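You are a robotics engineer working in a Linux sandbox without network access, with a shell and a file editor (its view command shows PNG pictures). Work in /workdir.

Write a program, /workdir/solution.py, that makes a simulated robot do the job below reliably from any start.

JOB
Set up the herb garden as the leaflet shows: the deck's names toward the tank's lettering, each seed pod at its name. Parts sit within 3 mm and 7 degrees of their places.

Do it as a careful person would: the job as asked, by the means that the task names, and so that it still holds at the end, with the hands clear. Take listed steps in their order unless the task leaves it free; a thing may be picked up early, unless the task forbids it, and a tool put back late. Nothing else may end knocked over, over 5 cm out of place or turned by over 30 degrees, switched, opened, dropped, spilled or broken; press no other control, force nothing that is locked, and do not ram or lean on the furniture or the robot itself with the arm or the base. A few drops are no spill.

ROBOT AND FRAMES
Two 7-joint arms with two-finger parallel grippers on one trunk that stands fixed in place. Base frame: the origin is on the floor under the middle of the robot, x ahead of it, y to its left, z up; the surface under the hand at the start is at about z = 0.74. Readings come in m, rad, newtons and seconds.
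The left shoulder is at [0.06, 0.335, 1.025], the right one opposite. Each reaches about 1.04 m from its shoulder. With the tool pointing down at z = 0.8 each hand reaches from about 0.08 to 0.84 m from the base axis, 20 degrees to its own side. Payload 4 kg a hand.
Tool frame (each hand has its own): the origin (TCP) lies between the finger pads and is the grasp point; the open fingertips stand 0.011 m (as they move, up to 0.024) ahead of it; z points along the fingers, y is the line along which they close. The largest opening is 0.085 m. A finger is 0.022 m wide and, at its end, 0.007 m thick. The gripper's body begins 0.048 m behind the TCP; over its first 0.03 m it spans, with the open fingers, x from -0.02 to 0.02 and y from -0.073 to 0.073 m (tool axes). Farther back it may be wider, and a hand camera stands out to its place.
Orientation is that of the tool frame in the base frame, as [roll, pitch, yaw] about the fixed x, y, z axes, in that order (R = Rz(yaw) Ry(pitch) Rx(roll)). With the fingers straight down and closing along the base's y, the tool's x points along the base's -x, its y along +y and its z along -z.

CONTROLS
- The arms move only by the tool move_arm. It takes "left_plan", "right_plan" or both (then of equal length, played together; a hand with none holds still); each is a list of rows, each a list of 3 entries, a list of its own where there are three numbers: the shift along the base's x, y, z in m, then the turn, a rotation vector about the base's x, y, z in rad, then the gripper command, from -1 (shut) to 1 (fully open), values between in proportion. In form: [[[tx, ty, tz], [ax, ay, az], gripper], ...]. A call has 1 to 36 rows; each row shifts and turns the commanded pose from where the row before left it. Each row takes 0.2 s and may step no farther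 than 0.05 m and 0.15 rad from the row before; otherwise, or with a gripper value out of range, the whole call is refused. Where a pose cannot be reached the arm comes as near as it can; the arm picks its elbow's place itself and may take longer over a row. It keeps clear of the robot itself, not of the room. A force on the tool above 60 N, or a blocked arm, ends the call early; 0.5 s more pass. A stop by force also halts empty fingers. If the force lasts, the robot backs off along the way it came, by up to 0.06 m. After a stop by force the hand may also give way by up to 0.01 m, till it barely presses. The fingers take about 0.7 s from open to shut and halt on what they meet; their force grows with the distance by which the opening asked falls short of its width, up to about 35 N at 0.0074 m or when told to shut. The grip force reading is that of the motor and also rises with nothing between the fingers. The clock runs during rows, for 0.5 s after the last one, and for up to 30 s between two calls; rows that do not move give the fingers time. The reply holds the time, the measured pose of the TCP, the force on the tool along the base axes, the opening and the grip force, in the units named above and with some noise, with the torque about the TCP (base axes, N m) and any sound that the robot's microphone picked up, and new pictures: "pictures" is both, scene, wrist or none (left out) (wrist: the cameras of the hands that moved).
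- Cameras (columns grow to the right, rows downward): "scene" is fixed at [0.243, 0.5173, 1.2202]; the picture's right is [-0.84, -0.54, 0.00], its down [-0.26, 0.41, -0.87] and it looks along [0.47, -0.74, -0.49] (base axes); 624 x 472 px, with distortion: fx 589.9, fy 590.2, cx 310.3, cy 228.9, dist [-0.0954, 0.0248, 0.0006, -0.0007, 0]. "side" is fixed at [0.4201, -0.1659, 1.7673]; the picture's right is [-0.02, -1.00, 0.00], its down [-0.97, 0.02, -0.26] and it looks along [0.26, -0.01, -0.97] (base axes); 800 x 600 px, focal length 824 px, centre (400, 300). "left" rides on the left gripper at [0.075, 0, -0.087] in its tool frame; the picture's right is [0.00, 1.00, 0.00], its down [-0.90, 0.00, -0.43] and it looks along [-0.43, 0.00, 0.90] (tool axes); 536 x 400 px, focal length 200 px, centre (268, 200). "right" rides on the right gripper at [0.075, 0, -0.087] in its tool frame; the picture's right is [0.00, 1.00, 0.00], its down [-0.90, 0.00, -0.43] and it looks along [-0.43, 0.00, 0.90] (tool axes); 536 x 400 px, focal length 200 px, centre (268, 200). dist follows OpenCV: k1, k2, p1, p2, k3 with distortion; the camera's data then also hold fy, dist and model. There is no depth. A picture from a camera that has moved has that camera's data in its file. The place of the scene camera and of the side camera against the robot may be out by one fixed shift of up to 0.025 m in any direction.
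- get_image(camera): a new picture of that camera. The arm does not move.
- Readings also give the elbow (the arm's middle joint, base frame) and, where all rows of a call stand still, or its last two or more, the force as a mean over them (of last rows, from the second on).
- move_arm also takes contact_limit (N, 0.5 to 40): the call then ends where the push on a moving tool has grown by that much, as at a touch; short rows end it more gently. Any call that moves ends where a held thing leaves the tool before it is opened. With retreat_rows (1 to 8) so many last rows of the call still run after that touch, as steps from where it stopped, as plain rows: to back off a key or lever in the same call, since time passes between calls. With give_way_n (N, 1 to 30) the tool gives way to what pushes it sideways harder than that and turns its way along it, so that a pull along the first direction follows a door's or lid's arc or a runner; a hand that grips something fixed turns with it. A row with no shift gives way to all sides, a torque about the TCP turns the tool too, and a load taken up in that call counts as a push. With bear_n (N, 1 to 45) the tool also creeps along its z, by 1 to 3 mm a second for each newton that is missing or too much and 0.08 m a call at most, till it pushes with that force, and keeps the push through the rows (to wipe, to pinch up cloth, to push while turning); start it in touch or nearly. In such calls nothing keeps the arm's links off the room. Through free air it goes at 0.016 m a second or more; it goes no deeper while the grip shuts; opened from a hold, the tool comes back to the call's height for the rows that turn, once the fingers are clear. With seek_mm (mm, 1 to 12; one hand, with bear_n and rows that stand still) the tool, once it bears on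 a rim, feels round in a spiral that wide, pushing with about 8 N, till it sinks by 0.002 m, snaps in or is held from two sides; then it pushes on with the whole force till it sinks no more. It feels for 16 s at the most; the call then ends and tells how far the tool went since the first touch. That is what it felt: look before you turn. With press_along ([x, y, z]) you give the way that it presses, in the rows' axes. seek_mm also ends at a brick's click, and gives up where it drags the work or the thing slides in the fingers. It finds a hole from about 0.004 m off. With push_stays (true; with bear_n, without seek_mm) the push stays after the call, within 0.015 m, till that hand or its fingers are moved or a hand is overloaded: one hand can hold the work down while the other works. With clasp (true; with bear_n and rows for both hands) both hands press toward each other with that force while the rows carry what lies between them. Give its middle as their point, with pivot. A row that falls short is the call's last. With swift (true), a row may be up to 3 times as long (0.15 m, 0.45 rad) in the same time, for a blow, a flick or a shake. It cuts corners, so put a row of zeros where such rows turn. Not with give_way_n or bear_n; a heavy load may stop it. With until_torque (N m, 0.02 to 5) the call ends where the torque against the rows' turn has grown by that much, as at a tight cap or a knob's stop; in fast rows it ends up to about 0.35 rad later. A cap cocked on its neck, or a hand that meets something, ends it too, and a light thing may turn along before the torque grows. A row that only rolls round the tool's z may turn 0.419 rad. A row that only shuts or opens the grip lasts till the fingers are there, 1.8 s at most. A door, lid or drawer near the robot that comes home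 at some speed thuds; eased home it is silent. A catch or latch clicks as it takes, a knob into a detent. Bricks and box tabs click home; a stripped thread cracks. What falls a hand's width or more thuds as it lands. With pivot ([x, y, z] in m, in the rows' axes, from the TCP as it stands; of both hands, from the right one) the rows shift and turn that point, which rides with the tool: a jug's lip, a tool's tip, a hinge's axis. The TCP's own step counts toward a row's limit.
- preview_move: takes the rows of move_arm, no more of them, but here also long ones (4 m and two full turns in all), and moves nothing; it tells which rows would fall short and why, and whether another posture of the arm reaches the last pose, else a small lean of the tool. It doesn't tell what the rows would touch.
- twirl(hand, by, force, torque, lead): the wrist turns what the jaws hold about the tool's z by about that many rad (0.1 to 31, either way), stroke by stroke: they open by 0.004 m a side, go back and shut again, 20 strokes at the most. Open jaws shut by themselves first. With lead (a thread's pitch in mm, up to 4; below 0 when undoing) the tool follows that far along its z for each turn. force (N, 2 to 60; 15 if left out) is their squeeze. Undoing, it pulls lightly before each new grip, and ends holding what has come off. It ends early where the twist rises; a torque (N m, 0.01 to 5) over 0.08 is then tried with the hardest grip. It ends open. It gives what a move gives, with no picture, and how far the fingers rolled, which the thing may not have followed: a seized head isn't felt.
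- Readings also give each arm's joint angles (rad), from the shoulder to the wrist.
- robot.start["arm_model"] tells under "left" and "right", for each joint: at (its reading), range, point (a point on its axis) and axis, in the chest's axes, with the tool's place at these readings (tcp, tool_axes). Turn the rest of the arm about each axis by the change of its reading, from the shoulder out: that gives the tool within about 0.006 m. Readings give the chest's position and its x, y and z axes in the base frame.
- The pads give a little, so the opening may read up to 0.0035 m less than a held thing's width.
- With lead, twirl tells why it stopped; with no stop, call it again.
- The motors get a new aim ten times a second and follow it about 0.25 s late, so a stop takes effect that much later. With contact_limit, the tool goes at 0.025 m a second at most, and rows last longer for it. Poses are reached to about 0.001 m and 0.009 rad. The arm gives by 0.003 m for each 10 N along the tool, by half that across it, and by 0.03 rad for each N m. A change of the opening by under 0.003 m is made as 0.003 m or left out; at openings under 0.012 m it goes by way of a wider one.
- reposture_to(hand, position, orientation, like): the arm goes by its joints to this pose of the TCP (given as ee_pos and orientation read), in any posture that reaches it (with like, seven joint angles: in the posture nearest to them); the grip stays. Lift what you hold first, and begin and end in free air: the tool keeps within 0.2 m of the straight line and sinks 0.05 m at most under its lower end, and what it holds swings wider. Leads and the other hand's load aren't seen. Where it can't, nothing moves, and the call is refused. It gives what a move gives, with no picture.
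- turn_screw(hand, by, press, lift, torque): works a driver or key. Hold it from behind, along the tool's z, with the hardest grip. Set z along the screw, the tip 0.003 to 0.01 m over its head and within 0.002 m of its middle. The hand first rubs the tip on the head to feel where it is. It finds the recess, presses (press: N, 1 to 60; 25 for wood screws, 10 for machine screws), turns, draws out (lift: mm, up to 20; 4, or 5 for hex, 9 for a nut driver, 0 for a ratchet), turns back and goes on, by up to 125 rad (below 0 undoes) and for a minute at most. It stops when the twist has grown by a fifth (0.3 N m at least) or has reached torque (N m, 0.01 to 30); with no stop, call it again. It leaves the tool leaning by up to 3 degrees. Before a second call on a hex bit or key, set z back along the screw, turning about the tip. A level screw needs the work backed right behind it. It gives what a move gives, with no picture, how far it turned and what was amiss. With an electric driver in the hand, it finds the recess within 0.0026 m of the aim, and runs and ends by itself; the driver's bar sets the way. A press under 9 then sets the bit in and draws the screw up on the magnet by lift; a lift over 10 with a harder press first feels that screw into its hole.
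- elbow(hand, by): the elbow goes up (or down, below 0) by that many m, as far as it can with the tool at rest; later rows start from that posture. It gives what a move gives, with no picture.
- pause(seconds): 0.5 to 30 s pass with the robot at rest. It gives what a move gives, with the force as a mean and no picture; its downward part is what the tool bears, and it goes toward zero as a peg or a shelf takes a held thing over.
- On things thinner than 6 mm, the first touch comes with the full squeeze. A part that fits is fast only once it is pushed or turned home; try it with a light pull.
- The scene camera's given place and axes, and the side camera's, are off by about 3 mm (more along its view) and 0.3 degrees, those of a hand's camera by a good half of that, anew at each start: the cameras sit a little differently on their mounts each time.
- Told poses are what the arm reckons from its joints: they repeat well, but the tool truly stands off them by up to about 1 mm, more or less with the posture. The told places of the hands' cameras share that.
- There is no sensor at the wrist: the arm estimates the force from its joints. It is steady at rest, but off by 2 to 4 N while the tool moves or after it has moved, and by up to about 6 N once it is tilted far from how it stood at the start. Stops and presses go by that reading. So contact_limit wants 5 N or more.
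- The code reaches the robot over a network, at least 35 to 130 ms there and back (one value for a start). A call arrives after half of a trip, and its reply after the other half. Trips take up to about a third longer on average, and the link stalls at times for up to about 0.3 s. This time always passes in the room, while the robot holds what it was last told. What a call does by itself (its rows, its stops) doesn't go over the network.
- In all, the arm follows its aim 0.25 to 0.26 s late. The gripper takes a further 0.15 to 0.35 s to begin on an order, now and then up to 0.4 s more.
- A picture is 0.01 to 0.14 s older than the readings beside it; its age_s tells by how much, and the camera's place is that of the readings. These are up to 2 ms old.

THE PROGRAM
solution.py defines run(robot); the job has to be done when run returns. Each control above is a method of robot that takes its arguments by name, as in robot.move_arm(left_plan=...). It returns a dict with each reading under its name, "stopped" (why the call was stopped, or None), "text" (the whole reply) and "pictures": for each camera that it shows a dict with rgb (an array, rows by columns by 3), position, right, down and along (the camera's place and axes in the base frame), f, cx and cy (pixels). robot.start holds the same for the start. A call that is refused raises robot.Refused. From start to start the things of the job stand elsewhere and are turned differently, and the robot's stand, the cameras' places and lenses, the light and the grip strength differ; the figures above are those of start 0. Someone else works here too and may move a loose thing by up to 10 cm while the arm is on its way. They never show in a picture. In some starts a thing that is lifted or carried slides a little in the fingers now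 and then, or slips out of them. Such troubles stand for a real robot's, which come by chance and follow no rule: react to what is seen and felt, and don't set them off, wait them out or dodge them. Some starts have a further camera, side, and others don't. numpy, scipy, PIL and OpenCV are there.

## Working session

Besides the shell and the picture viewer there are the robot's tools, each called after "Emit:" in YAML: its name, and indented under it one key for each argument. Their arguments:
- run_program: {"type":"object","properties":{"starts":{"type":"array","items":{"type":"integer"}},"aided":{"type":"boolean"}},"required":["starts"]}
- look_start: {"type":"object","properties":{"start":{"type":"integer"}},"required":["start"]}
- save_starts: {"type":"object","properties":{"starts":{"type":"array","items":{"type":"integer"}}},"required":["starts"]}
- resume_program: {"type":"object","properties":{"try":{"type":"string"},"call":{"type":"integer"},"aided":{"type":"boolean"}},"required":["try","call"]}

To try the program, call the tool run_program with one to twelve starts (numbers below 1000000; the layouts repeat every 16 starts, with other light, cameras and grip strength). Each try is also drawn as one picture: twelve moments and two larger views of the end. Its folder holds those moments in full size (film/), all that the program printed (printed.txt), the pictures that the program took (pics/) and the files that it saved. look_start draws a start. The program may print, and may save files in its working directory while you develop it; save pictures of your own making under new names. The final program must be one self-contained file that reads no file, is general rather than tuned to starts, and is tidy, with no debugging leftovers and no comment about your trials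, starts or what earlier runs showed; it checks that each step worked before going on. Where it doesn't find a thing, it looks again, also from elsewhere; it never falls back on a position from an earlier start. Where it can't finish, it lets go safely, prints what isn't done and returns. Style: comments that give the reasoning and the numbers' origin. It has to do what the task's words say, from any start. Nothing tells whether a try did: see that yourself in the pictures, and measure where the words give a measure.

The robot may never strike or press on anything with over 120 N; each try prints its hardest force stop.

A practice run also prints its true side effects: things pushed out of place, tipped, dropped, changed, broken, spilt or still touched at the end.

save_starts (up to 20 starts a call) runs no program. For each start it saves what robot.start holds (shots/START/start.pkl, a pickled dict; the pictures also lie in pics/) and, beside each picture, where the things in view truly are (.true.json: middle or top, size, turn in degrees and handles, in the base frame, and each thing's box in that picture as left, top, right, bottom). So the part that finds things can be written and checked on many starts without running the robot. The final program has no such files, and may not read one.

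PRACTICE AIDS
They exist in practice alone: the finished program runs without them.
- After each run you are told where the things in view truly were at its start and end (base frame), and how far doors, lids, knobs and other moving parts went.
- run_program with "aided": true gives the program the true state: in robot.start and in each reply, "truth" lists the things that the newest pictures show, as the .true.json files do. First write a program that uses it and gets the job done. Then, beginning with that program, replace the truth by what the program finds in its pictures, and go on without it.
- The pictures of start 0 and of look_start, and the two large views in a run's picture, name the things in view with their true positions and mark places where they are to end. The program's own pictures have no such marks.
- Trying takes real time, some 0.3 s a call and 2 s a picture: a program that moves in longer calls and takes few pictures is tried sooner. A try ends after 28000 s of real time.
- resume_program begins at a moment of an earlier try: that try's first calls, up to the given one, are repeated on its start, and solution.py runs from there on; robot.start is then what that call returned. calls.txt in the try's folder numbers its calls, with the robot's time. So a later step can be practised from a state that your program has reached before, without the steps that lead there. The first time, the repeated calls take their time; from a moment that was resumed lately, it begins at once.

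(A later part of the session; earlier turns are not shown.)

View /workdir/runs/008_start1/film.png

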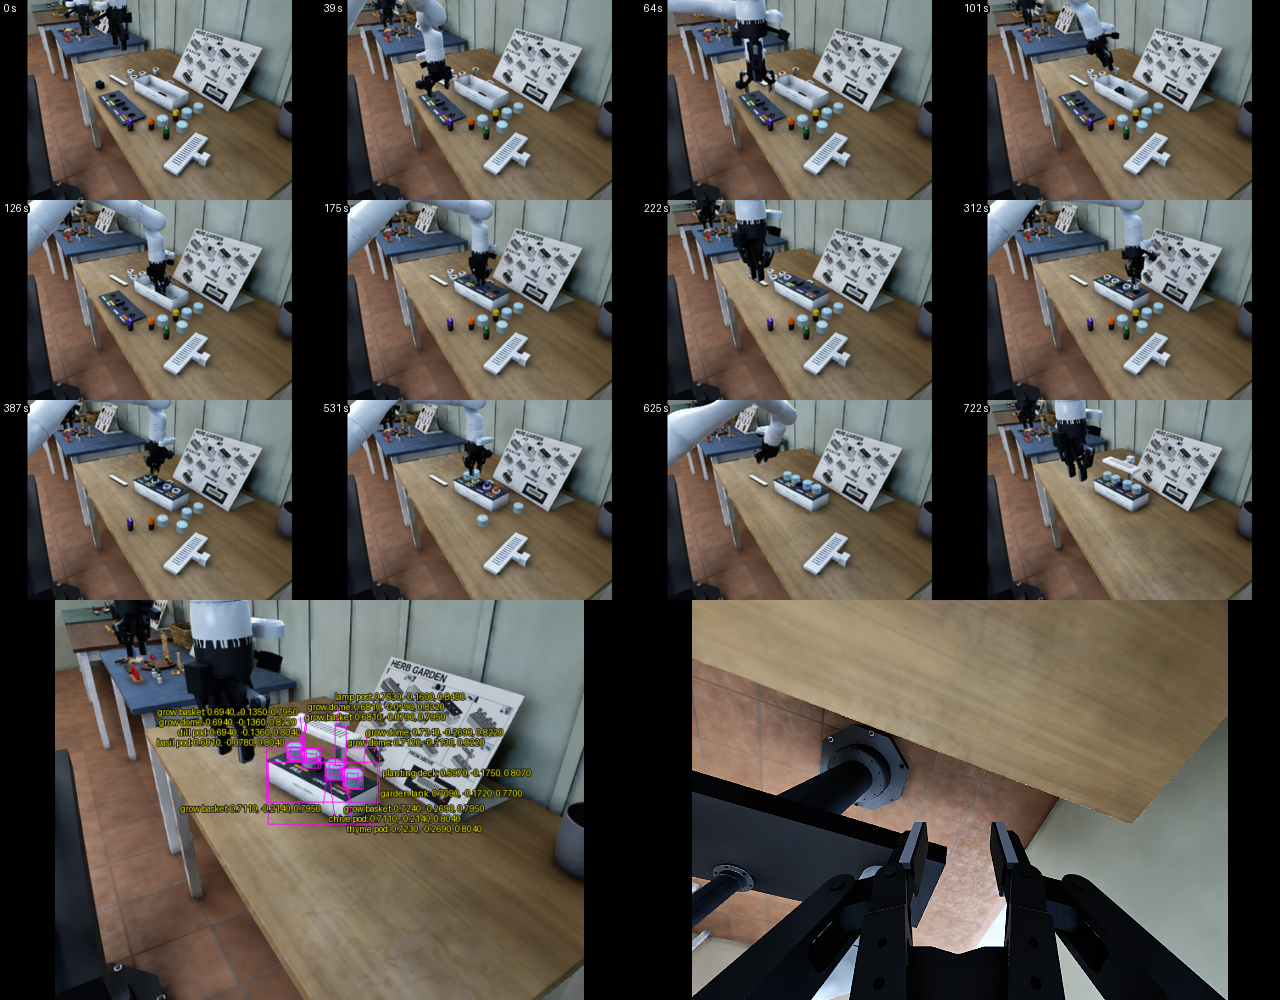

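```bash
cd /workdir && ls -la . src dev && cat build.sh && wc -l src/* dev/* && cat src/10_geometry.py src/20_parts.py
```

```text
.:
total 104
drwxr-xr-x  9 agent agent  4096 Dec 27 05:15 .
drwxr-xr-x 22 root  root   4096 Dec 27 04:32 ..
-rwxr-xr-x  1 agent agent   343 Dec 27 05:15 build.sh
drwxr-xr-x  2 agent agent  4096 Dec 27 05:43 dev
-rw-r--r--  1 agent agent   779 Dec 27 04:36 mont.py
drwxr-xr-x  2 agent agent  4096 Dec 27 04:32 pics
drwxr-xr-x 14 agent agent  4096 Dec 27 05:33 runs
drwxr-xr-x 38 agent agent  4096 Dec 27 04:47 shots
-rw-r--r--  1 agent agent 54231 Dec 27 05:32 solution.py
drwxr-xr-x  2 agent agent  4096 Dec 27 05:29 src
drwxr-xr-x  3 agent agent  4096 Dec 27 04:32 start0
-rw-r--r--  1 agent agent   859 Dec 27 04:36 tr.py
drwxr-xr-x  2 agent agent  4096 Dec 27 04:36 v

dev:
total 72
drwxr-xr-x 2 agent agent 4096 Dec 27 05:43 .
drwxr-xr-x 9 agent agent 4096 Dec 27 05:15 ..
-rw-r--r-- 1 agent agent 2577 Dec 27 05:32 aid.py
-rw-r--r-- 1 agent agent 6357 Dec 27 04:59 ba.py
-rw-r--r-- 1 agent agent 5190 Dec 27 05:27 ba2.py
-rw-r--r-- 1 agent agent 2165 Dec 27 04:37 base.py
-rw-r--r-- 1 agent agent 2730 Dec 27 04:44 base2.py
-rw-r--r-- 1 agent agent 2605 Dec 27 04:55 base3.py
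-rw-r--r-- 1 agent agent 1995 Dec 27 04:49 col.py
-rw-r--r-- 1 agent agent 1232 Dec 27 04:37 e1.py
-rw-r--r-- 1 agent agent 1748 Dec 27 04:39 e2.py
-rw-r--r-- 1 agent agent  897 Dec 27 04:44 e3.py
-rw-r--r-- 1 agent agent 1189 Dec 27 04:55 e4.py
-rw-r--r-- 1 agent agent 2524 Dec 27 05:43 hooks.py
-rw-r--r-- 1 agent agent 2342 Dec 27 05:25 lib.py
-rw-r--r-- 1 agent agent 1362 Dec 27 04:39 util.py

src:
total 76
drwxr-xr-x 2 agent agent  4096 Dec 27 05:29 .
drwxr-xr-x 9 agent agent  4096 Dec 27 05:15 ..
-rw-r--r-- 1 agent agent  8389 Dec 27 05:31 10_geometry.py
-rw-r--r-- 1 agent agent  5237 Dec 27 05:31 20_parts.py
-rw-r--r-- 1 agent agent 12028 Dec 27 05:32 30_vision.py
-rw-r--r-- 1 agent agent  5010 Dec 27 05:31 40_search.py
-rw-r--r-- 1 agent agent  4574 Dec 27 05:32 50_arm.py
-rw-r--r-- 1 agent agent  5430 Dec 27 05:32 60_plan.py
-rw-r--r-- 1 agent agent  8461 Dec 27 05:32 70_job.py
#!/bin/bash
# usage: build.sh final | build.sh dev [extra files]
cd /workdir
if [ "$1" = final ]; then cat src/[0-9]*.py | grep -v '#dev$' > solution.py
else shift; cat src/[0-9]*.py dev/hooks.py "$@" > solution.py; fi
python -m pyflakes solution.py 2>/dev/null; python -c "import ast;ast.parse(open('solution.py').read())"; wc -l solution.py
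  214 src/10_geometry.py
   99 src/20_parts.py
  238 src/30_vision.py
  104 src/40_search.py
   96 src/50_arm.py
  115 src/60_plan.py
  168 src/70_job.py
   44 dev/aid.py
   92 dev/ba.py
   75 dev/ba2.py
   41 dev/base.py
   48 dev/base2.py
   43 dev/base3.py
   34 dev/col.py
   24 dev/e1.py
   33 dev/e2.py
   17 dev/e3.py
   23 dev/e4.py
   47 dev/hooks.py
   40 dev/lib.py
   24 dev/util.py
 1619 total
from dataclasses import dataclass, field

import cv2
import numpy as np
from scipy.spatial.transform import Rotation

MM = 0.001
DEG = np.pi / 180
X, Y, Z = np.eye(3)
TABLE_Z = 0.74      # given with the job


# ---------------------------------------------------------------- poses (4 x 4 matrices)

def shift(*xyz):
    pose = np.eye(4)
    pose[:3, 3] = np.hstack(xyz)
    return pose


def turn(rotvec):
    pose = np.eye(4)
    pose[:3, :3] = Rotation.from_rotvec(rotvec).as_matrix()
    return pose


def inverse(pose):
    return np.linalg.inv(pose)


def apply(pose, points):
    return np.asarray(points) @ pose[:3, :3].T + pose[:3, 3]


def unit(vectors):
    return vectors / (np.linalg.norm(vectors, axis=-1, keepdims=True) + 1e-12)


def dot(a, b):
    return (a * b).sum(-1)


def rotation_between(a, b):
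    """The rotation vector, in the base's axes, that takes pose a to pose b."""
    return Rotation.from_matrix(b[:3, :3] @ a[:3, :3].T).as_rotvec()


def angle_between(a, b):
    return np.linalg.norm(rotation_between(a, b))


def heading(vector):
    return np.arctan2(vector[1], vector[0])


def wrap(angle):
    return (angle + np.pi) % (2 * np.pi) - np.pi


def ramp(value, low, high):
    """0 at low, 1 at high (either may be the larger), straight between."""
    return np.clip((value - low) / (high - low), 0, 1)


def tool_pose(position, azimuth, lean):
    """The fingers point down, leaning toward the camera's side; that side lies at this azimuth."""
    return shift(position) @ turn(azimuth * Z) @ turn(-lean * Y) @ turn(np.pi * X)


def azimuth_of(tool):
    return heading(tool[:3, 1]) + np.pi / 2


def lifted(pose, height):
    return shift(height * Z) @ pose


# ---------------------------------------------------------------- shapes

@dataclass
class Edges:
    """Sample points on edges: place, tangent, normals of the two faces there, and the paint."""
    point: np.ndarray
    tangent: np.ndarray
    face: np.ndarray
    other: np.ndarray
    paint: str


def line_edges(start, end, face, other, paint, step=3 * MM):
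    start, end = np.array(start, float), np.array(end, float)
    count = int(np.clip(np.linalg.norm(end - start) / step, 2, 40))
    points = start + ((np.arange(count) + 0.5) / count)[:, None] * (end - start)
    return Edges(points, *(np.tile(v, (count, 1)) for v in (unit(end - start), face, other)), paint)


def circle_edges(centre, radius, face, outward, paint, count=36):
    angle = (np.arange(count) + 0.5) * 2 * np.pi / count
    radial = np.stack([np.cos(angle), np.sin(angle), 0 * angle], 1)
    return Edges(np.array(centre) + radius * radial, np.cross(Z, radial), np.tile(face, (count, 1)),
                 outward * radial, paint)


def join(edges):
    return Edges(*(np.vstack([getattr(e, name) for e in edges])
                   for name in ("point", "tangent", "face", "other")), edges[0].paint)


def patch(centre, size, paint, axes=(X, Y)):
    """The border of a painted rectangle (mm) that spans the two axes."""
    centre, one, two = np.array(centre) * MM, axes[0] * size[0] * MM / 2, axes[1] * size[1] * MM / 2
    return join([line_edges(centre + sign * a - b, centre + sign * a + b, np.cross(*axes), sign * unit(a), paint)
                 for a, b in ((one, two), (two, one)) for sign in (-1, 1)])


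def disc(centre, diameter, paint, outward=1):
    """The border of a painted upward disc (mm); with outward -1, of a hole in the paint."""
    return circle_edges(np.array(centre) * MM, diameter * MM / 2, Z, outward, paint)


def facing_away(edges, eye):
    """Of a convex solid's edges, those on its outline from this eye, with their outward directions."""
    sight = edges.point - eye
    keep = dot(edges.face, sight) * dot(edges.other, sight) < 0
    outward = unit(np.cross(edges.tangent[keep], sight[keep]))
    return edges.point[keep], outward * np.sign(dot(outward, (edges.face + edges.other)[keep]))[:, None]


class Box:
    """A block (mm), its edges rounded by fillet. With corner, its upright edges are too round to use."""

    def __init__(self, length, width, zs, paint=None, at=(0, 0), fillet=0, corner=0):
        self.centre = np.array([*at, np.mean(zs)]) * MM
        self.half = np.array([length, width, zs[1] - zs[0]]) * MM / 2
        self.paint, self.fillet = paint, fillet * MM
        core = self.half - self.fillet
        ends = core - corner * MM
        self.edges = join([line_edges(self.centre + core * (s * a + t * b) - ends * c,
                                      self.centre + core * (s * a + t * b) + ends * c, s * a, t * b, paint)
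                           for a, b, c in ((Y, Z, X), (Z, X, Y), (X, Y, Z))[:2 if corner else 3]
                           for s in (-1, 1) for t in (-1, 1)])

    def outline(self, eye):
        points, outward = facing_away(self.edges, eye)
        return points + self.fillet * outward, outward

    def span(self, eye, sight):
        sight = np.where(np.abs(sight) < 1e-9, 1e-9, sight)
        one, two = (self.centre - self.half - eye) / sight, (self.centre + self.half - eye) / sight
        return np.minimum(one, two).max(1), np.maximum(one, two).min(1)

    def entry(self, eye, sight):
        """For rays eye + t * sight: the t at which each enters the solid, inf where it misses."""
        near, far = self.span(eye, sight)
        return np.where((near < far) & (far > 0), near, np.inf)

    def overshoot(self, points):
        return np.abs(points - self.centre) - self.half

    def distance(self, points):
        """Signed distance from points to the surface."""
        over = self.overshoot(points)
        return np.linalg.norm(np.maximum(over, 0), axis=-1) + np.minimum(over.max(-1), 0)


class Lathe(Box):
    """A convex solid turned about z from (diameter, z) pairs in mm; as an obstacle, a cylinder."""

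    def __init__(self, profile, paint=None):
        widest = max(diameter for diameter, _ in profile)
        super().__init__(widest, widest, (profile[0][1], profile[-1][1]), paint)
        self.rings = np.array(profile) * [MM / 2, MM]
        self.slopes = unit(np.diff(self.rings, axis=0)[:, ::-1] * [1, -1])     # normals as (radial, z)
        normals = [(0, -1), *self.slopes, (0, 1)]
        rims = [circle_edges(z * Z, radius, Z, 1, paint) for radius, z in self.rings]
        for rim, below, above in zip(rims, normals, normals[1:]):
            rim.face, rim.other = (n[0] * rim.other + n[1] * Z for n in (below, above))
        self.edges = join(rims)

    def outline(self, eye):
        points, outward = facing_away(self.edges, eye)
        for low, high, (out, up) in zip(self.rings, self.rings[1:], self.slopes):
            cosine = (out * low[0] - up * (eye[2] - low[1])) / (out * np.hypot(*eye[:2]) + 1e-9)
            for side in (-1, 1) if abs(cosine) < 1 else ():
                angle = heading(eye) + side * np.arccos(cosine)
                radial = np.array([np.cos(angle), np.sin(angle), 0])
                limb = line_edges(low[0] * radial + low[1] * Z, high[0] * radial + high[1] * Z,
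                                  out * radial + up * Z, Z, self.paint)
                points, outward = np.vstack([points, limb.point]), np.vstack([outward, limb.face])
        return points, outward

    def span(self, eye, sight):
        near, far = super().span(eye, sight)
        a, b = dot(sight[:, :2], sight[:, :2]) + 1e-12, sight[:, :2] @ eye[:2]
        square = b * b - a * (eye[:2] @ eye[:2] - self.half[0] ** 2)
        root = np.sqrt(np.maximum(square, 0))
        return np.maximum(near, (-b - root) / a), np.where(square > 0, np.minimum(far, (-b + root) / a), -np.inf)

    def overshoot(self, points):
        return np.stack([np.linalg.norm(points[..., :2], axis=-1) - self.half[0],
                         np.abs(points[..., 2] - self.centre[2]) - self.half[2]], -1)


@dataclass
class Shape:
    paint: str                                      # of the body as a whole
    solids: list                                    # these hide things and are obstacles
    marks: list = field(default_factory=list)       # crisp borders, used where they face up
    hulls: list = field(default_factory=list)       # outlines of hollow bodies


    def __post_init__(self):
        signs = np.array([(x, y, z) for x in (-1, 1) for y in (-1, 1) for z in (-1, 1)])
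        self.corners = np.vstack([solid.centre + signs * solid.half for solid in self.solids])

# ---------------------------------------------------------------- the kit
# Sizes in mm, measured in close pictures of the parts. Each part's origin is the middle of its
# foot as it stands in the finished garden; x runs to the right as one reads the tank's lettering,
# y to the back, z up.

HERBS = {"basil": "green", "dill": "yellow", "chive": "purple", "thyme": "orange"}
HOLES = [(x, 6) for x in (-98, -40, 40, 98)]
BARS = [(x, -24) for x, _ in HOLES]     # a bar in the herb's colour goes with each name on the deck
SOCKET = (0, 69.2)
PLATE = 11      # the deck's top face
SIDES = (-1, 1)

SHAPES = {
    "tank": Shape("white", [Box(270, 110, (0, 4)), Box(32, 24, (0, 60), "white", SOCKET),
                   *(Box(270, 3, (0, 60), None, (0, side * 53.5)) for side in SIDES),
                   *(Box(3, 110, (0, 60), None, (side * 133.5, 0)) for side in SIDES),
                   *(Box(46.8, 2.4, (4, 11.5), "darker", (0, side * 17.2)) for side in SIDES),
                   *(Box(2.4, 36.8, (4, 11.5), "darker", (side * 22.2, 0)) for side in SIDES)],
                  [patch((*SOCKET, 58.5), (22, 14), "darker")], [Box(270, 110, (0, 60), "white", corner=7)]),
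    "pump": Shape("black", [Box(39.7, 30, (0, 34), "black", fillet=4), Lathe([(12, 34), (12, 45)], "blue")]),
    "deck": Shape("slate", [Box(270, 110, (7, PLATE), "slate"), Box(262, 102, (0, 7)), Box(12, 40, (PLATE, 29))],
                  [join([patch((*bar, PLATE), (46.5, 8.5), "vivid") for bar in BARS]),
                   join([disc((*hole, PLATE), 31.2, "slate", -1) for hole in HOLES])]),
    "basket": Shape("white", [Lathe([(37.4, 28), (37.4, 38.2)]), Lathe([(25.5, 0), (29, 4), (29, 28)])],
                    [disc((0, 0, 38.2), 37.4, "paler"), disc((0, 0, 38.2), 24, "darker")]),
    **{herb: Shape(colour, [Lathe([(23, 29.7), (23, 47.8)], colour), Lathe([(18.3, 0), (20.8, 3), (20.8, 29.7)], "black")])
       for herb, colour in HERBS.items()},
    "dome": Shape("glass", [Lathe([(44, 0), (44, 28)]), Lathe([(16, 28), (16, 37)])], [disc((0, 0, 28), 44, "paler")]),
    "post": Shape("grey", [Box(22, 14, (0, 160))],      # its sides mirror the table, so the upper face is used
                  [patch((0, 7 * side, 80), (160, 21.5), "grey", (Z, side * X)) for side in SIDES]
                  + [patch((11 * side, 0, 80), (13.5, 160), "grey", (side * Y, Z)) for side in SIDES]),
    "hood": Shape("white", [Box(200.7, 54.3, (0, 16), "white", (0, -63), fillet=5), Box(24, 26, (0, 15), "white", (0, -24)),
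                   Box(32, 23.7, (0, 27.5), "white")],
                  [join([patch((10 * k, -63, 16), (2.6, 30), "darker") for k in range(-7, 8)])]),
}
KIT = {"tank": 1, "deck": 1, "hood": 1, "post": 1, "pump": 1, "basket": 4, "dome": 4, **dict.fromkeys(HERBS, 1)}
ROUND = ("basket", "dome", *HERBS)


def symmetries(kind):
    """The turns that leave a part looking the same; a round one is taken in steps of 15 degrees."""
    count = 24 if kind in ROUND else 2 if kind in ("pump", "post") else 1
    turns = [turn(2 * np.pi * k / count * Z) for k in range(count)]
    end_over_end = shift(2 * SHAPES[kind].solids[0].centre) @ turn(np.pi * X)
    return turns + [end_over_end @ one for one in turns if kind == "post"]


def nearest_like(kind, target, pose):
    """Of the poses that look the same as the target, the one nearest to the given pose."""
    if kind in ROUND:
        return target @ turn(heading(target[:3, :3].T @ pose[:3, 0]) * Z)
    return min((target @ one for one in symmetries(kind)), key=lambda twin: angle_between(twin, pose))


@dataclass(eq=False)
class Part:
    kind: str
    pose: np.ndarray
    placed: bool = False

    @property
    def shape(self):
        return SHAPES[self.kind]

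    @property
    def middle(self):
        return apply(self.pose, self.shape.corners).mean(0)

    @property
    def top(self):
        return apply(self.pose, self.shape.corners)[:, 2].max()


# ---------------------------------------------------------------- the gripper
# A two-finger linkage gripper. The outer figures are those given with the job; the links were
# matched to the hand cameras' pictures.

OPEN = 0.085


def tip_reach(gap):
    """How far the fingertips stand ahead of the TCP: they swing on a 57.5 mm link."""
    return np.sqrt(0.0575 ** 2 - (gap / 2 - 0.0057) ** 2) - 0.033


def gripper_blocks(gap):
    """The gripper as convex blocks in the tool frame, each a list of its corners."""
    y, tip = gap / 2 / MM, tip_reach(gap) / MM
    # Each block is an outline in (y, z), mm, drawn out to a half width along x.
    halves = [(11, [(y, tip), (y + 7, tip), (y + 12, tip - 38), (y, tip - 38)]),
              (19.5, [(y + 2, tip - 41), (y + 8, tip - 38), (y + 14, tip - 44), (20, -81), (7, -75)]),
              (13.5, [(y + 7, tip - 39), (y + 29, tip - 46), (y + 32, tip - 52), (y + 7, tip - 52)]),
              (13.5, [(y + 32, tip - 50), (y + 20, tip - 50), (25, -85), (57 + 0.27 * y, -68 - 0.5 * y)]),
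              (30, [(0, -61), (17, -61), (38, -90), (0, -90)]),
              (38, [(0, -80), (22, -80), (38, -142), (0, -142)])]
    return [np.array([(sx * width, side * py, pz) for sx in (-1, 1) for py, pz in outline]) * MM
            for width, outline in halves for side in SIDES]
```

```bash
cd /workdir && cat src/30_vision.py src/40_search.py
```

```text
# ---------------------------------------------------------------- pictures

# A hand camera in its tool's frame, as the pictures' data give it; its axes are right, down, along.
CAMERA = shift(0.075, 0, -0.0875) @ turn(-25.48 * DEG * Y) @ turn(np.pi / 2 * Z)
CAMERA_AT = CAMERA[:3, 3]


class View:
    """One picture of a hand camera, with soft maps that tell how well each pixel fits each paint."""

    def __init__(self, picture, gap, mount=np.eye(4)):
        self.rgb = np.asarray(picture["rgb"], np.float32)
        axes = np.array([picture[k] for k in ("right", "down", "along")])
        told = shift(picture["position"]) @ turn(Rotation.from_matrix(axes.T).as_rotvec())
        self.tool, self.gap = told @ inverse(CAMERA), gap
        self.remount(mount)
        self.focal = picture["f"]
        self.centre = np.array([picture["cx"], picture["cy"]]) - 0.5    # pixel i spans i to i + 1
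        self.free = self.past_gripper()
        self.measure_colours()

    def remount(self, mount):
        camera = self.tool @ CAMERA @ mount
        self.eye, self.axes = camera[:3, 3], camera[:3, :3].T

    def project(self, points):
        local = (np.asarray(points) - self.eye) @ self.axes.T
        return self.centre + self.focal * local[..., :2] / np.maximum(local[..., 2:], 0.005)

    def sight(self, pixels):
        flat = (np.asarray(pixels, float) - self.centre) / self.focal
        return flat @ self.axes[:2] + self.axes[2]

    def on_level(self, pixels, height):
        sight = self.sight(pixels)
        return self.eye + sight * (height - self.eye[2]) / np.minimum(sight[..., 2:], -1e-3)

    def past_gripper(self):
        hidden = np.zeros(self.rgb.shape[:2], np.uint8)
        for block in gripper_blocks(self.gap):
            corners = np.round(self.project(apply(self.tool, block))).astype(np.int32)
            cv2.fillConvexPoly(hidden, cv2.convexHull(corners), 1)
        return 1 - cv2.dilate(hidden, np.ones((3, 3), np.uint8)).astype(np.float32)

    def measure_colours(self):
        rgb = cv2.GaussianBlur(self.rgb, (0, 0), 0.7)
        red, green, blue = cv2.split(rgb)
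        total = red + green + blue + 30     # the 30 calms the hue of dark, grainy pixels
        self.warm, self.green = (red - blue) / total, (2 * green - red - blue) / total
        self.light = rgb.mean(2) / np.percentile(rgb.mean(2)[self.free > 0], 70)
        self.maps = {}

    def paint(self, name):
        if name not in self.maps:
            self.maps[name] = PAINTS[name](self.warm, self.green, self.light).astype(np.float32)
        return self.maps[name]

    @staticmethod
    def sample(image, pixels):
        flat = np.asarray(pixels, np.float32).reshape(len(pixels), -1, 2)
        values = cv2.remap(image, flat, None, cv2.INTER_LINEAR, borderMode=cv2.BORDER_CONSTANT)
        return values.reshape(np.shape(pixels)[:-1] + image.shape[2:])


def band(value, a, b, c, d):
    return np.minimum(ramp(value, a, b), ramp(value, d, c))


PAINTS = {
    "white": lambda w, g, l: band(w, -0.16, -0.08, 0.03, 0.12) * band(g, -0.2, -0.1, 0.1, 0.2) * ramp(l, 0.3, 0.7),
    "glass": lambda w, g, l: band(w, -0.25, -0.18, -0.02, 0.10) * band(g, -0.15, -0.05, 0.12, 0.22) * ramp(l, 0.3, 0.6),
    "grey": lambda w, g, l: ramp(w, 0.13, 0.03) * band(g, -0.2, -0.1, 0.1, 0.2),
    "slate": lambda w, g, l: ramp(w, 0.08, -0.03) * band(g, -0.2, -0.1, 0.1, 0.2) * band(l, 0.08, 0.2, 0.75, 1.0),
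    "black": lambda w, g, l: ramp(l, 0.55, 0.15) * band(g, -0.3, -0.15, 0.15, 0.3),
    "darker": lambda w, g, l: -np.log(l + 0.1),
    "paler": lambda w, g, l: 0.6 * ramp(w, 0.14, 0.02) + 0.8 * np.log(l + 0.1),
    "vivid": lambda w, g, l: ramp(np.hypot(w + 0.05, g), 0.12, 0.35),
    "blue": lambda w, g, l: ramp(w, -0.15, -0.3) * ramp(g, -0.35, -0.2) * ramp(l, 0.2, 0.4),
    "green": lambda w, g, l: ramp(g, 0.12, 0.35) * ramp(w, 0.2, 0.1),
    "yellow": lambda w, g, l: ramp(g, 0.09, 0.2) * ramp(w, 0.12, 0.25),
    "purple": lambda w, g, l: ramp(g, -0.1, -0.3) * ramp(w, 0.15, 0.0),
    "orange": lambda w, g, l: ramp(w, 0.28, 0.42) * ramp(g, 0.12, 0.02),
}


# ---------------------------------------------------------------- fitting a shape to its edges

def first_hit(parts, eye, sight):
    """For rays eye + t * sight: the t at which each meets one of the parts."""
    nearest = np.full(len(sight), np.inf)
    for part in parts:
        back = inverse(part.pose)
        local_eye, local_sight = apply(back, eye), sight @ back[:3, :3].T
        for solid in part.shape.solids:
            nearest = np.minimum(nearest, solid.entry(local_eye, local_sight))
    return nearest


def visible_edges(shape, pose, view, others=()):
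    """The shape's edges that should show in this view, as (paint, points, outward directions)."""
    eye = apply(inverse(pose), view.eye)
    marks = [mark for mark in shape.marks if mark.face[0] @ pose[2, :3] > 0.75]
    paints = {solid: solid.paint or (None if marks else shape.paint) for solid in shape.solids + shape.hulls}
    groups = []
    for solid, paint in paints.items():
        if paint:
            points, outward = solid.outline(eye)
            # An edge shows if the ray just outside it passes the same paint and all that is nearer.
            sight, keep = points + MM * outward - eye, np.ones(len(points), bool)
            for other in paints:
                if other is not solid and (other in shape.solids or paints[other] == paint):
                    keep &= other.entry(eye, sight) > (1e9 if paints[other] == paint else 1)
            groups.append((paint, points[keep], outward[keep]))
    for mark in marks:
        sight = mark.point - eye
        keep = dot(mark.face, unit(sight)) < -0.2
        for solid in shape.solids:
            keep &= solid.entry(eye, sight) > 0.975
        outward = unit(np.cross(mark.tangent, sight))
        outward *= np.sign(dot(outward, mark.other))[:, None]
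        groups.append((mark.paint, mark.point[keep], outward[keep]))
    for paint, points, outward in groups:
        if len(points):
            points, outward = apply(pose, points), outward @ pose[:3, :3].T
            keep = view.sample(view.free, view.project(points)) > 0.99
            keep &= first_hit(others, view.eye, points + 0.7 * MM * outward - view.eye) > 0.985
            if keep.any():
                yield paint, points[keep], outward[keep]


def find_edges(view, paint, points, outward, reach):
    """Searches across each expected edge, up to reach pixels, for a step out of the paint.

    The paint picks the edge; the plain colour gradient, which has no bias, places it.
    Returns the offsets along the picture's normals, those normals and a strength from 0 to 1.
    """
    pixels = view.project(points)
    normal = unit(outward @ view.axes[:2].T)
    steps = np.arange(-reach - 2, reach + 2.1, 0.5)
    line = pixels[:, None] + steps[:, None] * normal[:, None]
    beside = (normal[:, ::-1] * [1, -1])[:, None]
    colour = sum(view.sample(view.rgb, line + k * beside) for k in (-0.8, 0, 0.8)) / 3
    inside = view.sample(view.paint(paint), line)
    slope = np.linalg.norm(colour[:, 2:] - colour[:, :-2], axis=2)
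    slope = (slope[:, :-2] + 2 * slope[:, 1:-1] + slope[:, 2:]) / 4      # now at steps[2:-2]
    before, here, after = slope[:, 1:-3], slope[:, 2:-2], slope[:, 3:-1]    # at steps[4:-4]
    drop = (inside[:, :-8] + inside[:, 1:-7] - inside[:, 7:-1] - inside[:, 8:]) / 2
    strength = ramp(drop, 0.05, 0.45) * ramp(here, 4, 20) * ((here >= before) & (here > after))
    strength *= view.sample(view.free, line[:, 4:-4]) > 0.99
    best = np.argmax(strength * np.sqrt(here) * np.exp(-0.5 * (steps[4:-4] / reach) ** 2), axis=1)
    rows = np.arange(len(points))
    a, b, c = before[rows, best], here[rows, best], after[rows, best]
    offset = steps[4:-4][best] + 0.25 * np.clip((a - c) / np.minimum(a - 2 * b + c, -1e-6), -1, 1)
    return offset, normal, strength[rows, best]


def edge_equations(shape, pose, view, others, reach, pivot):
    """For each expected edge point: how its pixel offset changes as the shape shifts and turns about
    the pivot (six numbers), the offset found, and the strength of the edge."""
    table = [np.zeros((0, 8))]
    for paint, points, outward in visible_edges(shape, pose, view, others):
        offset, normal, strength = find_edges(view, paint, points, outward, reach)
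        sight = points - view.eye
        depth = (sight @ view.axes[2])[:, None]
        across = normal @ view.axes[:2]
        pull = (across - dot(across, sight)[:, None] / depth * view.axes[2]) * view.focal / depth
        table.append(np.column_stack([pull, np.cross(points - pivot, pull), offset, strength]))
    return np.vstack(table)


def solve(table, stiffness, moved, reach):
    """Least squares that lets go of stray edges. Returns the step and how well each edge point agrees."""
    rows, offsets, strengths = table[:, :-2], table[:, -2], table[:, -1]
    step = np.zeros(len(moved))
    for scale in (reach, reach / 2, reach / 3, reach / 4):
        weights = strengths / (1 + ((offsets - rows @ step) / scale) ** 2) ** 2
        step = np.linalg.solve(rows.T @ (rows * weights[:, None]) + stiffness,
                               rows.T @ (weights * offsets) - stiffness @ moved)
    return step, ramp(strengths, 0.05, 0.4) * ramp(np.abs(offsets - rows @ step), 1.6, 0.8)


def share_found(agreement, directions):
    """The mean agreement, with each side of the shape counting alike, however short it is."""
    sides = np.argmax(np.hstack([directions, -directions]), axis=1)
    weights = 1 / (np.bincount(sides)[sides] + 4)
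    return float(weights @ agreement / (weights.sum() + 1e-9))


def nudged(pose, step, pivot):
    return shift(pivot + step[:3]) @ turn(step[3:]) @ shift(-pivot) @ pose


@dataclass
class Fit:
    pose: np.ndarray
    match: float        # the share of the expected edge points that were found in place
    count: int          # how many edge points were expected


def fit(shape, pose, views, slack, axes=np.eye(3), others=(), reaches=(6, 4, 3, 2, 2)):
    """Moves a pose till the shape's edges lie on those in the pictures.

    slack tells how far the pose may be off: three shifts and three turns, along the given axes.
    """
    frame = np.kron(np.eye(2), axes)
    stiffness = frame @ np.diag(1 / np.square(slack)) @ frame.T
    moved = np.zeros(6)
    for reach in reaches:
        pivot = apply(pose, shape.solids[0].centre)
        table = np.vstack([edge_equations(shape, pose, view, others, reach, pivot) for view in views])
        step, agreement = solve(table, stiffness, moved, reach)
        moved += step
        pose = nudged(pose, step, pivot)
    return Fit(pose, share_found(agreement, table[:, :3] @ pose[:3, :3]), len(table))


def standing(distance, angle):
    """The slack of a thing that stands on a level surface of known height."""
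    return np.array([distance, distance, 0.01 * MM, 0.01 * DEG, 0.01 * DEG, angle])


def fit_mount(part, views, others):
    """Finds how a hand camera truly sits, from pictures of one standing part from several sides."""
    stiffness = np.diag(1 / np.square([*standing(10 * MM, 3 * DEG), *[2 * MM] * 3, *[0.3 * DEG] * 3]))
    pose, mount, moved = part.pose, np.eye(4), np.zeros(12)
    for reach in (8, 6, 4, 3, 2, 2):
        tables = []
        for view in views:
            view.remount(mount)
            table = edge_equations(part.shape, pose, view, others, reach, pose[:3, 3])
            # Moving the camera one way does what moving the part the other way would.
            pull, torque = table[:, :3], table[:, 3:6] + np.cross(pose[:3, 3] - view.eye, table[:, :3])
            tables.append(np.hstack([table[:, :6], -pull @ view.axes.T, -torque @ view.axes.T, table[:, 6:]]))
        step, agreement = solve(np.vstack(tables), stiffness, moved, reach)
        moved += step
        pose, mount = nudged(pose, step[:6], pose[:3, 3]), mount @ shift(step[6:9]) @ turn(step[9:])
    return mount, Fit(pose, agreement.sum() / max(len(agreement), 1), len(agreement))


# ---------------------------------------------------------------- finding parts

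CELL = 3 * MM
FIELD = np.stack(np.meshgrid(np.arange(0.36, 0.98, CELL), np.arange(-0.82, 0.46, CELL), 0, indexing="ij"), -1)[:, :, 0]
FOUND = 0.5     # the share of a part's edges that has to be in place


def usual_rest(kind):
    return turn(np.pi / 2 * X) if kind == "post" else np.eye(4)


def resting(kind, attitude, level):
    """The pose of a part that lies on a surface, with the middle of its first solid over the origin."""
    solids = SHAPES[kind].solids
    bottom = min(apply(attitude, solid.edges.point)[:, 2].min() - solid.fillet for solid in solids)
    return shift(-apply(attitude, solids[0].centre)[:2], level - bottom) @ attitude


def plan_view(views, paint, height):
    """A paint map of the table as from straight above, true for things at this height."""
    total, weight = 0, 1e-3
    for view in views:
        points = FIELD + height * Z
        pixels = view.project(points)
        sight = unit(points - view.eye)
        # Steep rays count most: they show little of a thing's sides.
        share = view.sample(view.free, pixels) * ramp(-sight[..., 2], 0.5, 1) ** 3
        total, weight = total + share * view.sample(view.paint(paint), pixels), weight + share
    return (total / weight).astype(np.float32)


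def stamp(kind, pose):
    """A filter that answers 1 where the part's footprint is full of paint and its surroundings bare."""
    solids = SHAPES[kind].solids[:1] if kind in HERBS else SHAPES[kind].solids
    half = int(np.abs(apply(pose, SHAPES[kind].corners)[:, :2]).max() / CELL) + 5
    inside = np.zeros((2 * half + 1, 2 * half + 1), np.uint8)
    for solid in solids:
        cells = np.round((apply(pose, solid.edges.point)[:, 1::-1] / CELL + half) * 16).astype(np.int32)
        cv2.fillConvexPoly(inside, cv2.convexHull(cells), 1, shift=4)
    square = np.ones((3, 3), np.uint8)
    around = cv2.dilate(inside, square, iterations=4) - cv2.dilate(inside, square)
    if kind == "basket" and abs(pose[2, 2]) > 0.9:      # its bore is dark
        cv2.circle(inside, (half, half), round(12 * MM / CELL), 0, -1)
        cv2.circle(around, (half, half), round(9 * MM / CELL), 2, -1)
    return (inside / inside.sum() - around / around.sum()).astype(np.float32)


def guesses(kind, rest, views, taken, most):
    """The poses at which the plan view looks most like the part."""
    shape = SHAPES[kind]
    body = (shape.hulls + shape.solids)[0]
    paint = plan_view(views, shape.paint, apply(rest, body.centre + (kind == "dome") * body.half[2] * Z)[2])
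    round_from_above = kind in ROUND and abs(rest[2, 2]) > 0.9
    peaks = []
    for yaw in np.arange(0, 360, 360 if round_from_above else 7.5) * DEG:
        score = cv2.filter2D(paint, -1, stamp(kind, turn(yaw * Z) @ rest), borderType=cv2.BORDER_CONSTANT)
        cells = np.argwhere((score > 0.15) & (score >= cv2.dilate(score, np.ones((7, 7), np.uint8))))
        peaks += [(score[i, j], shift(FIELD[i, j]) @ turn(yaw * Z) @ rest) for i, j in cells]
    best = []
    for _, pose in sorted(peaks, key=lambda peak: -peak[0]):
        guess = Part(kind, pose)
        if not any(overlap(guess, other) for other in taken) and not any(alike(guess, other) for other in best):
            best.append(guess)
        if len(best) == most:
            break
    return best


def overlap(part, other):
    local = apply(inverse(other.pose), part.middle)
    return any(solid.distance(local) < 2 * MM for solid in other.shape.solids + other.shape.hulls * (other.kind != "tank"))


def alike(part, other):
    twin = nearest_like(part.kind, other.pose, part.pose)
    return np.linalg.norm(part.middle - other.middle) < 0.02 and angle_between(part.pose, twin) < 25 * DEG


def best_views(part, views, count=3):
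    """The views that show the most of a part, from near and from steeply above."""
    def worth(view):
        sight = part.middle - view.eye
        shown = view.sample(view.free, view.project(apply(part.pose, part.shape.corners))).mean()
        return shown * ramp(-unit(sight)[2], 0.3, 1) / np.linalg.norm(sight)
    return sorted(views, key=worth, reverse=True)[:count]


def find(kind, count, rests, views, taken):
    """Up to count parts of this kind that show in the views and aren't among the taken ones."""
    trials = []
    for rest in rests:
        for guess in guesses(kind, rest, views, taken, count + 5):
            found = fit(guess.shape, guess.pose, best_views(guess, views), standing(10 * MM, 8 * DEG),
                        others=taken, reaches=(9, 6, 4, 3, 2, 2))
            trials.append((found.match * ramp(found.count, 10, 30), Part(kind, found.pose)))
    parts = []
    LAST.append((kind, [round(float(m), 2) for m, _ in trials]))  #dev
    for match, part in sorted(trials, key=lambda trial: -trial[0]):
        if match > FOUND and len(parts) < count and not any(overlap(part, other) for other in taken + parts):
            parts.append(part)
    return parts
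LAST = []  #dev
```

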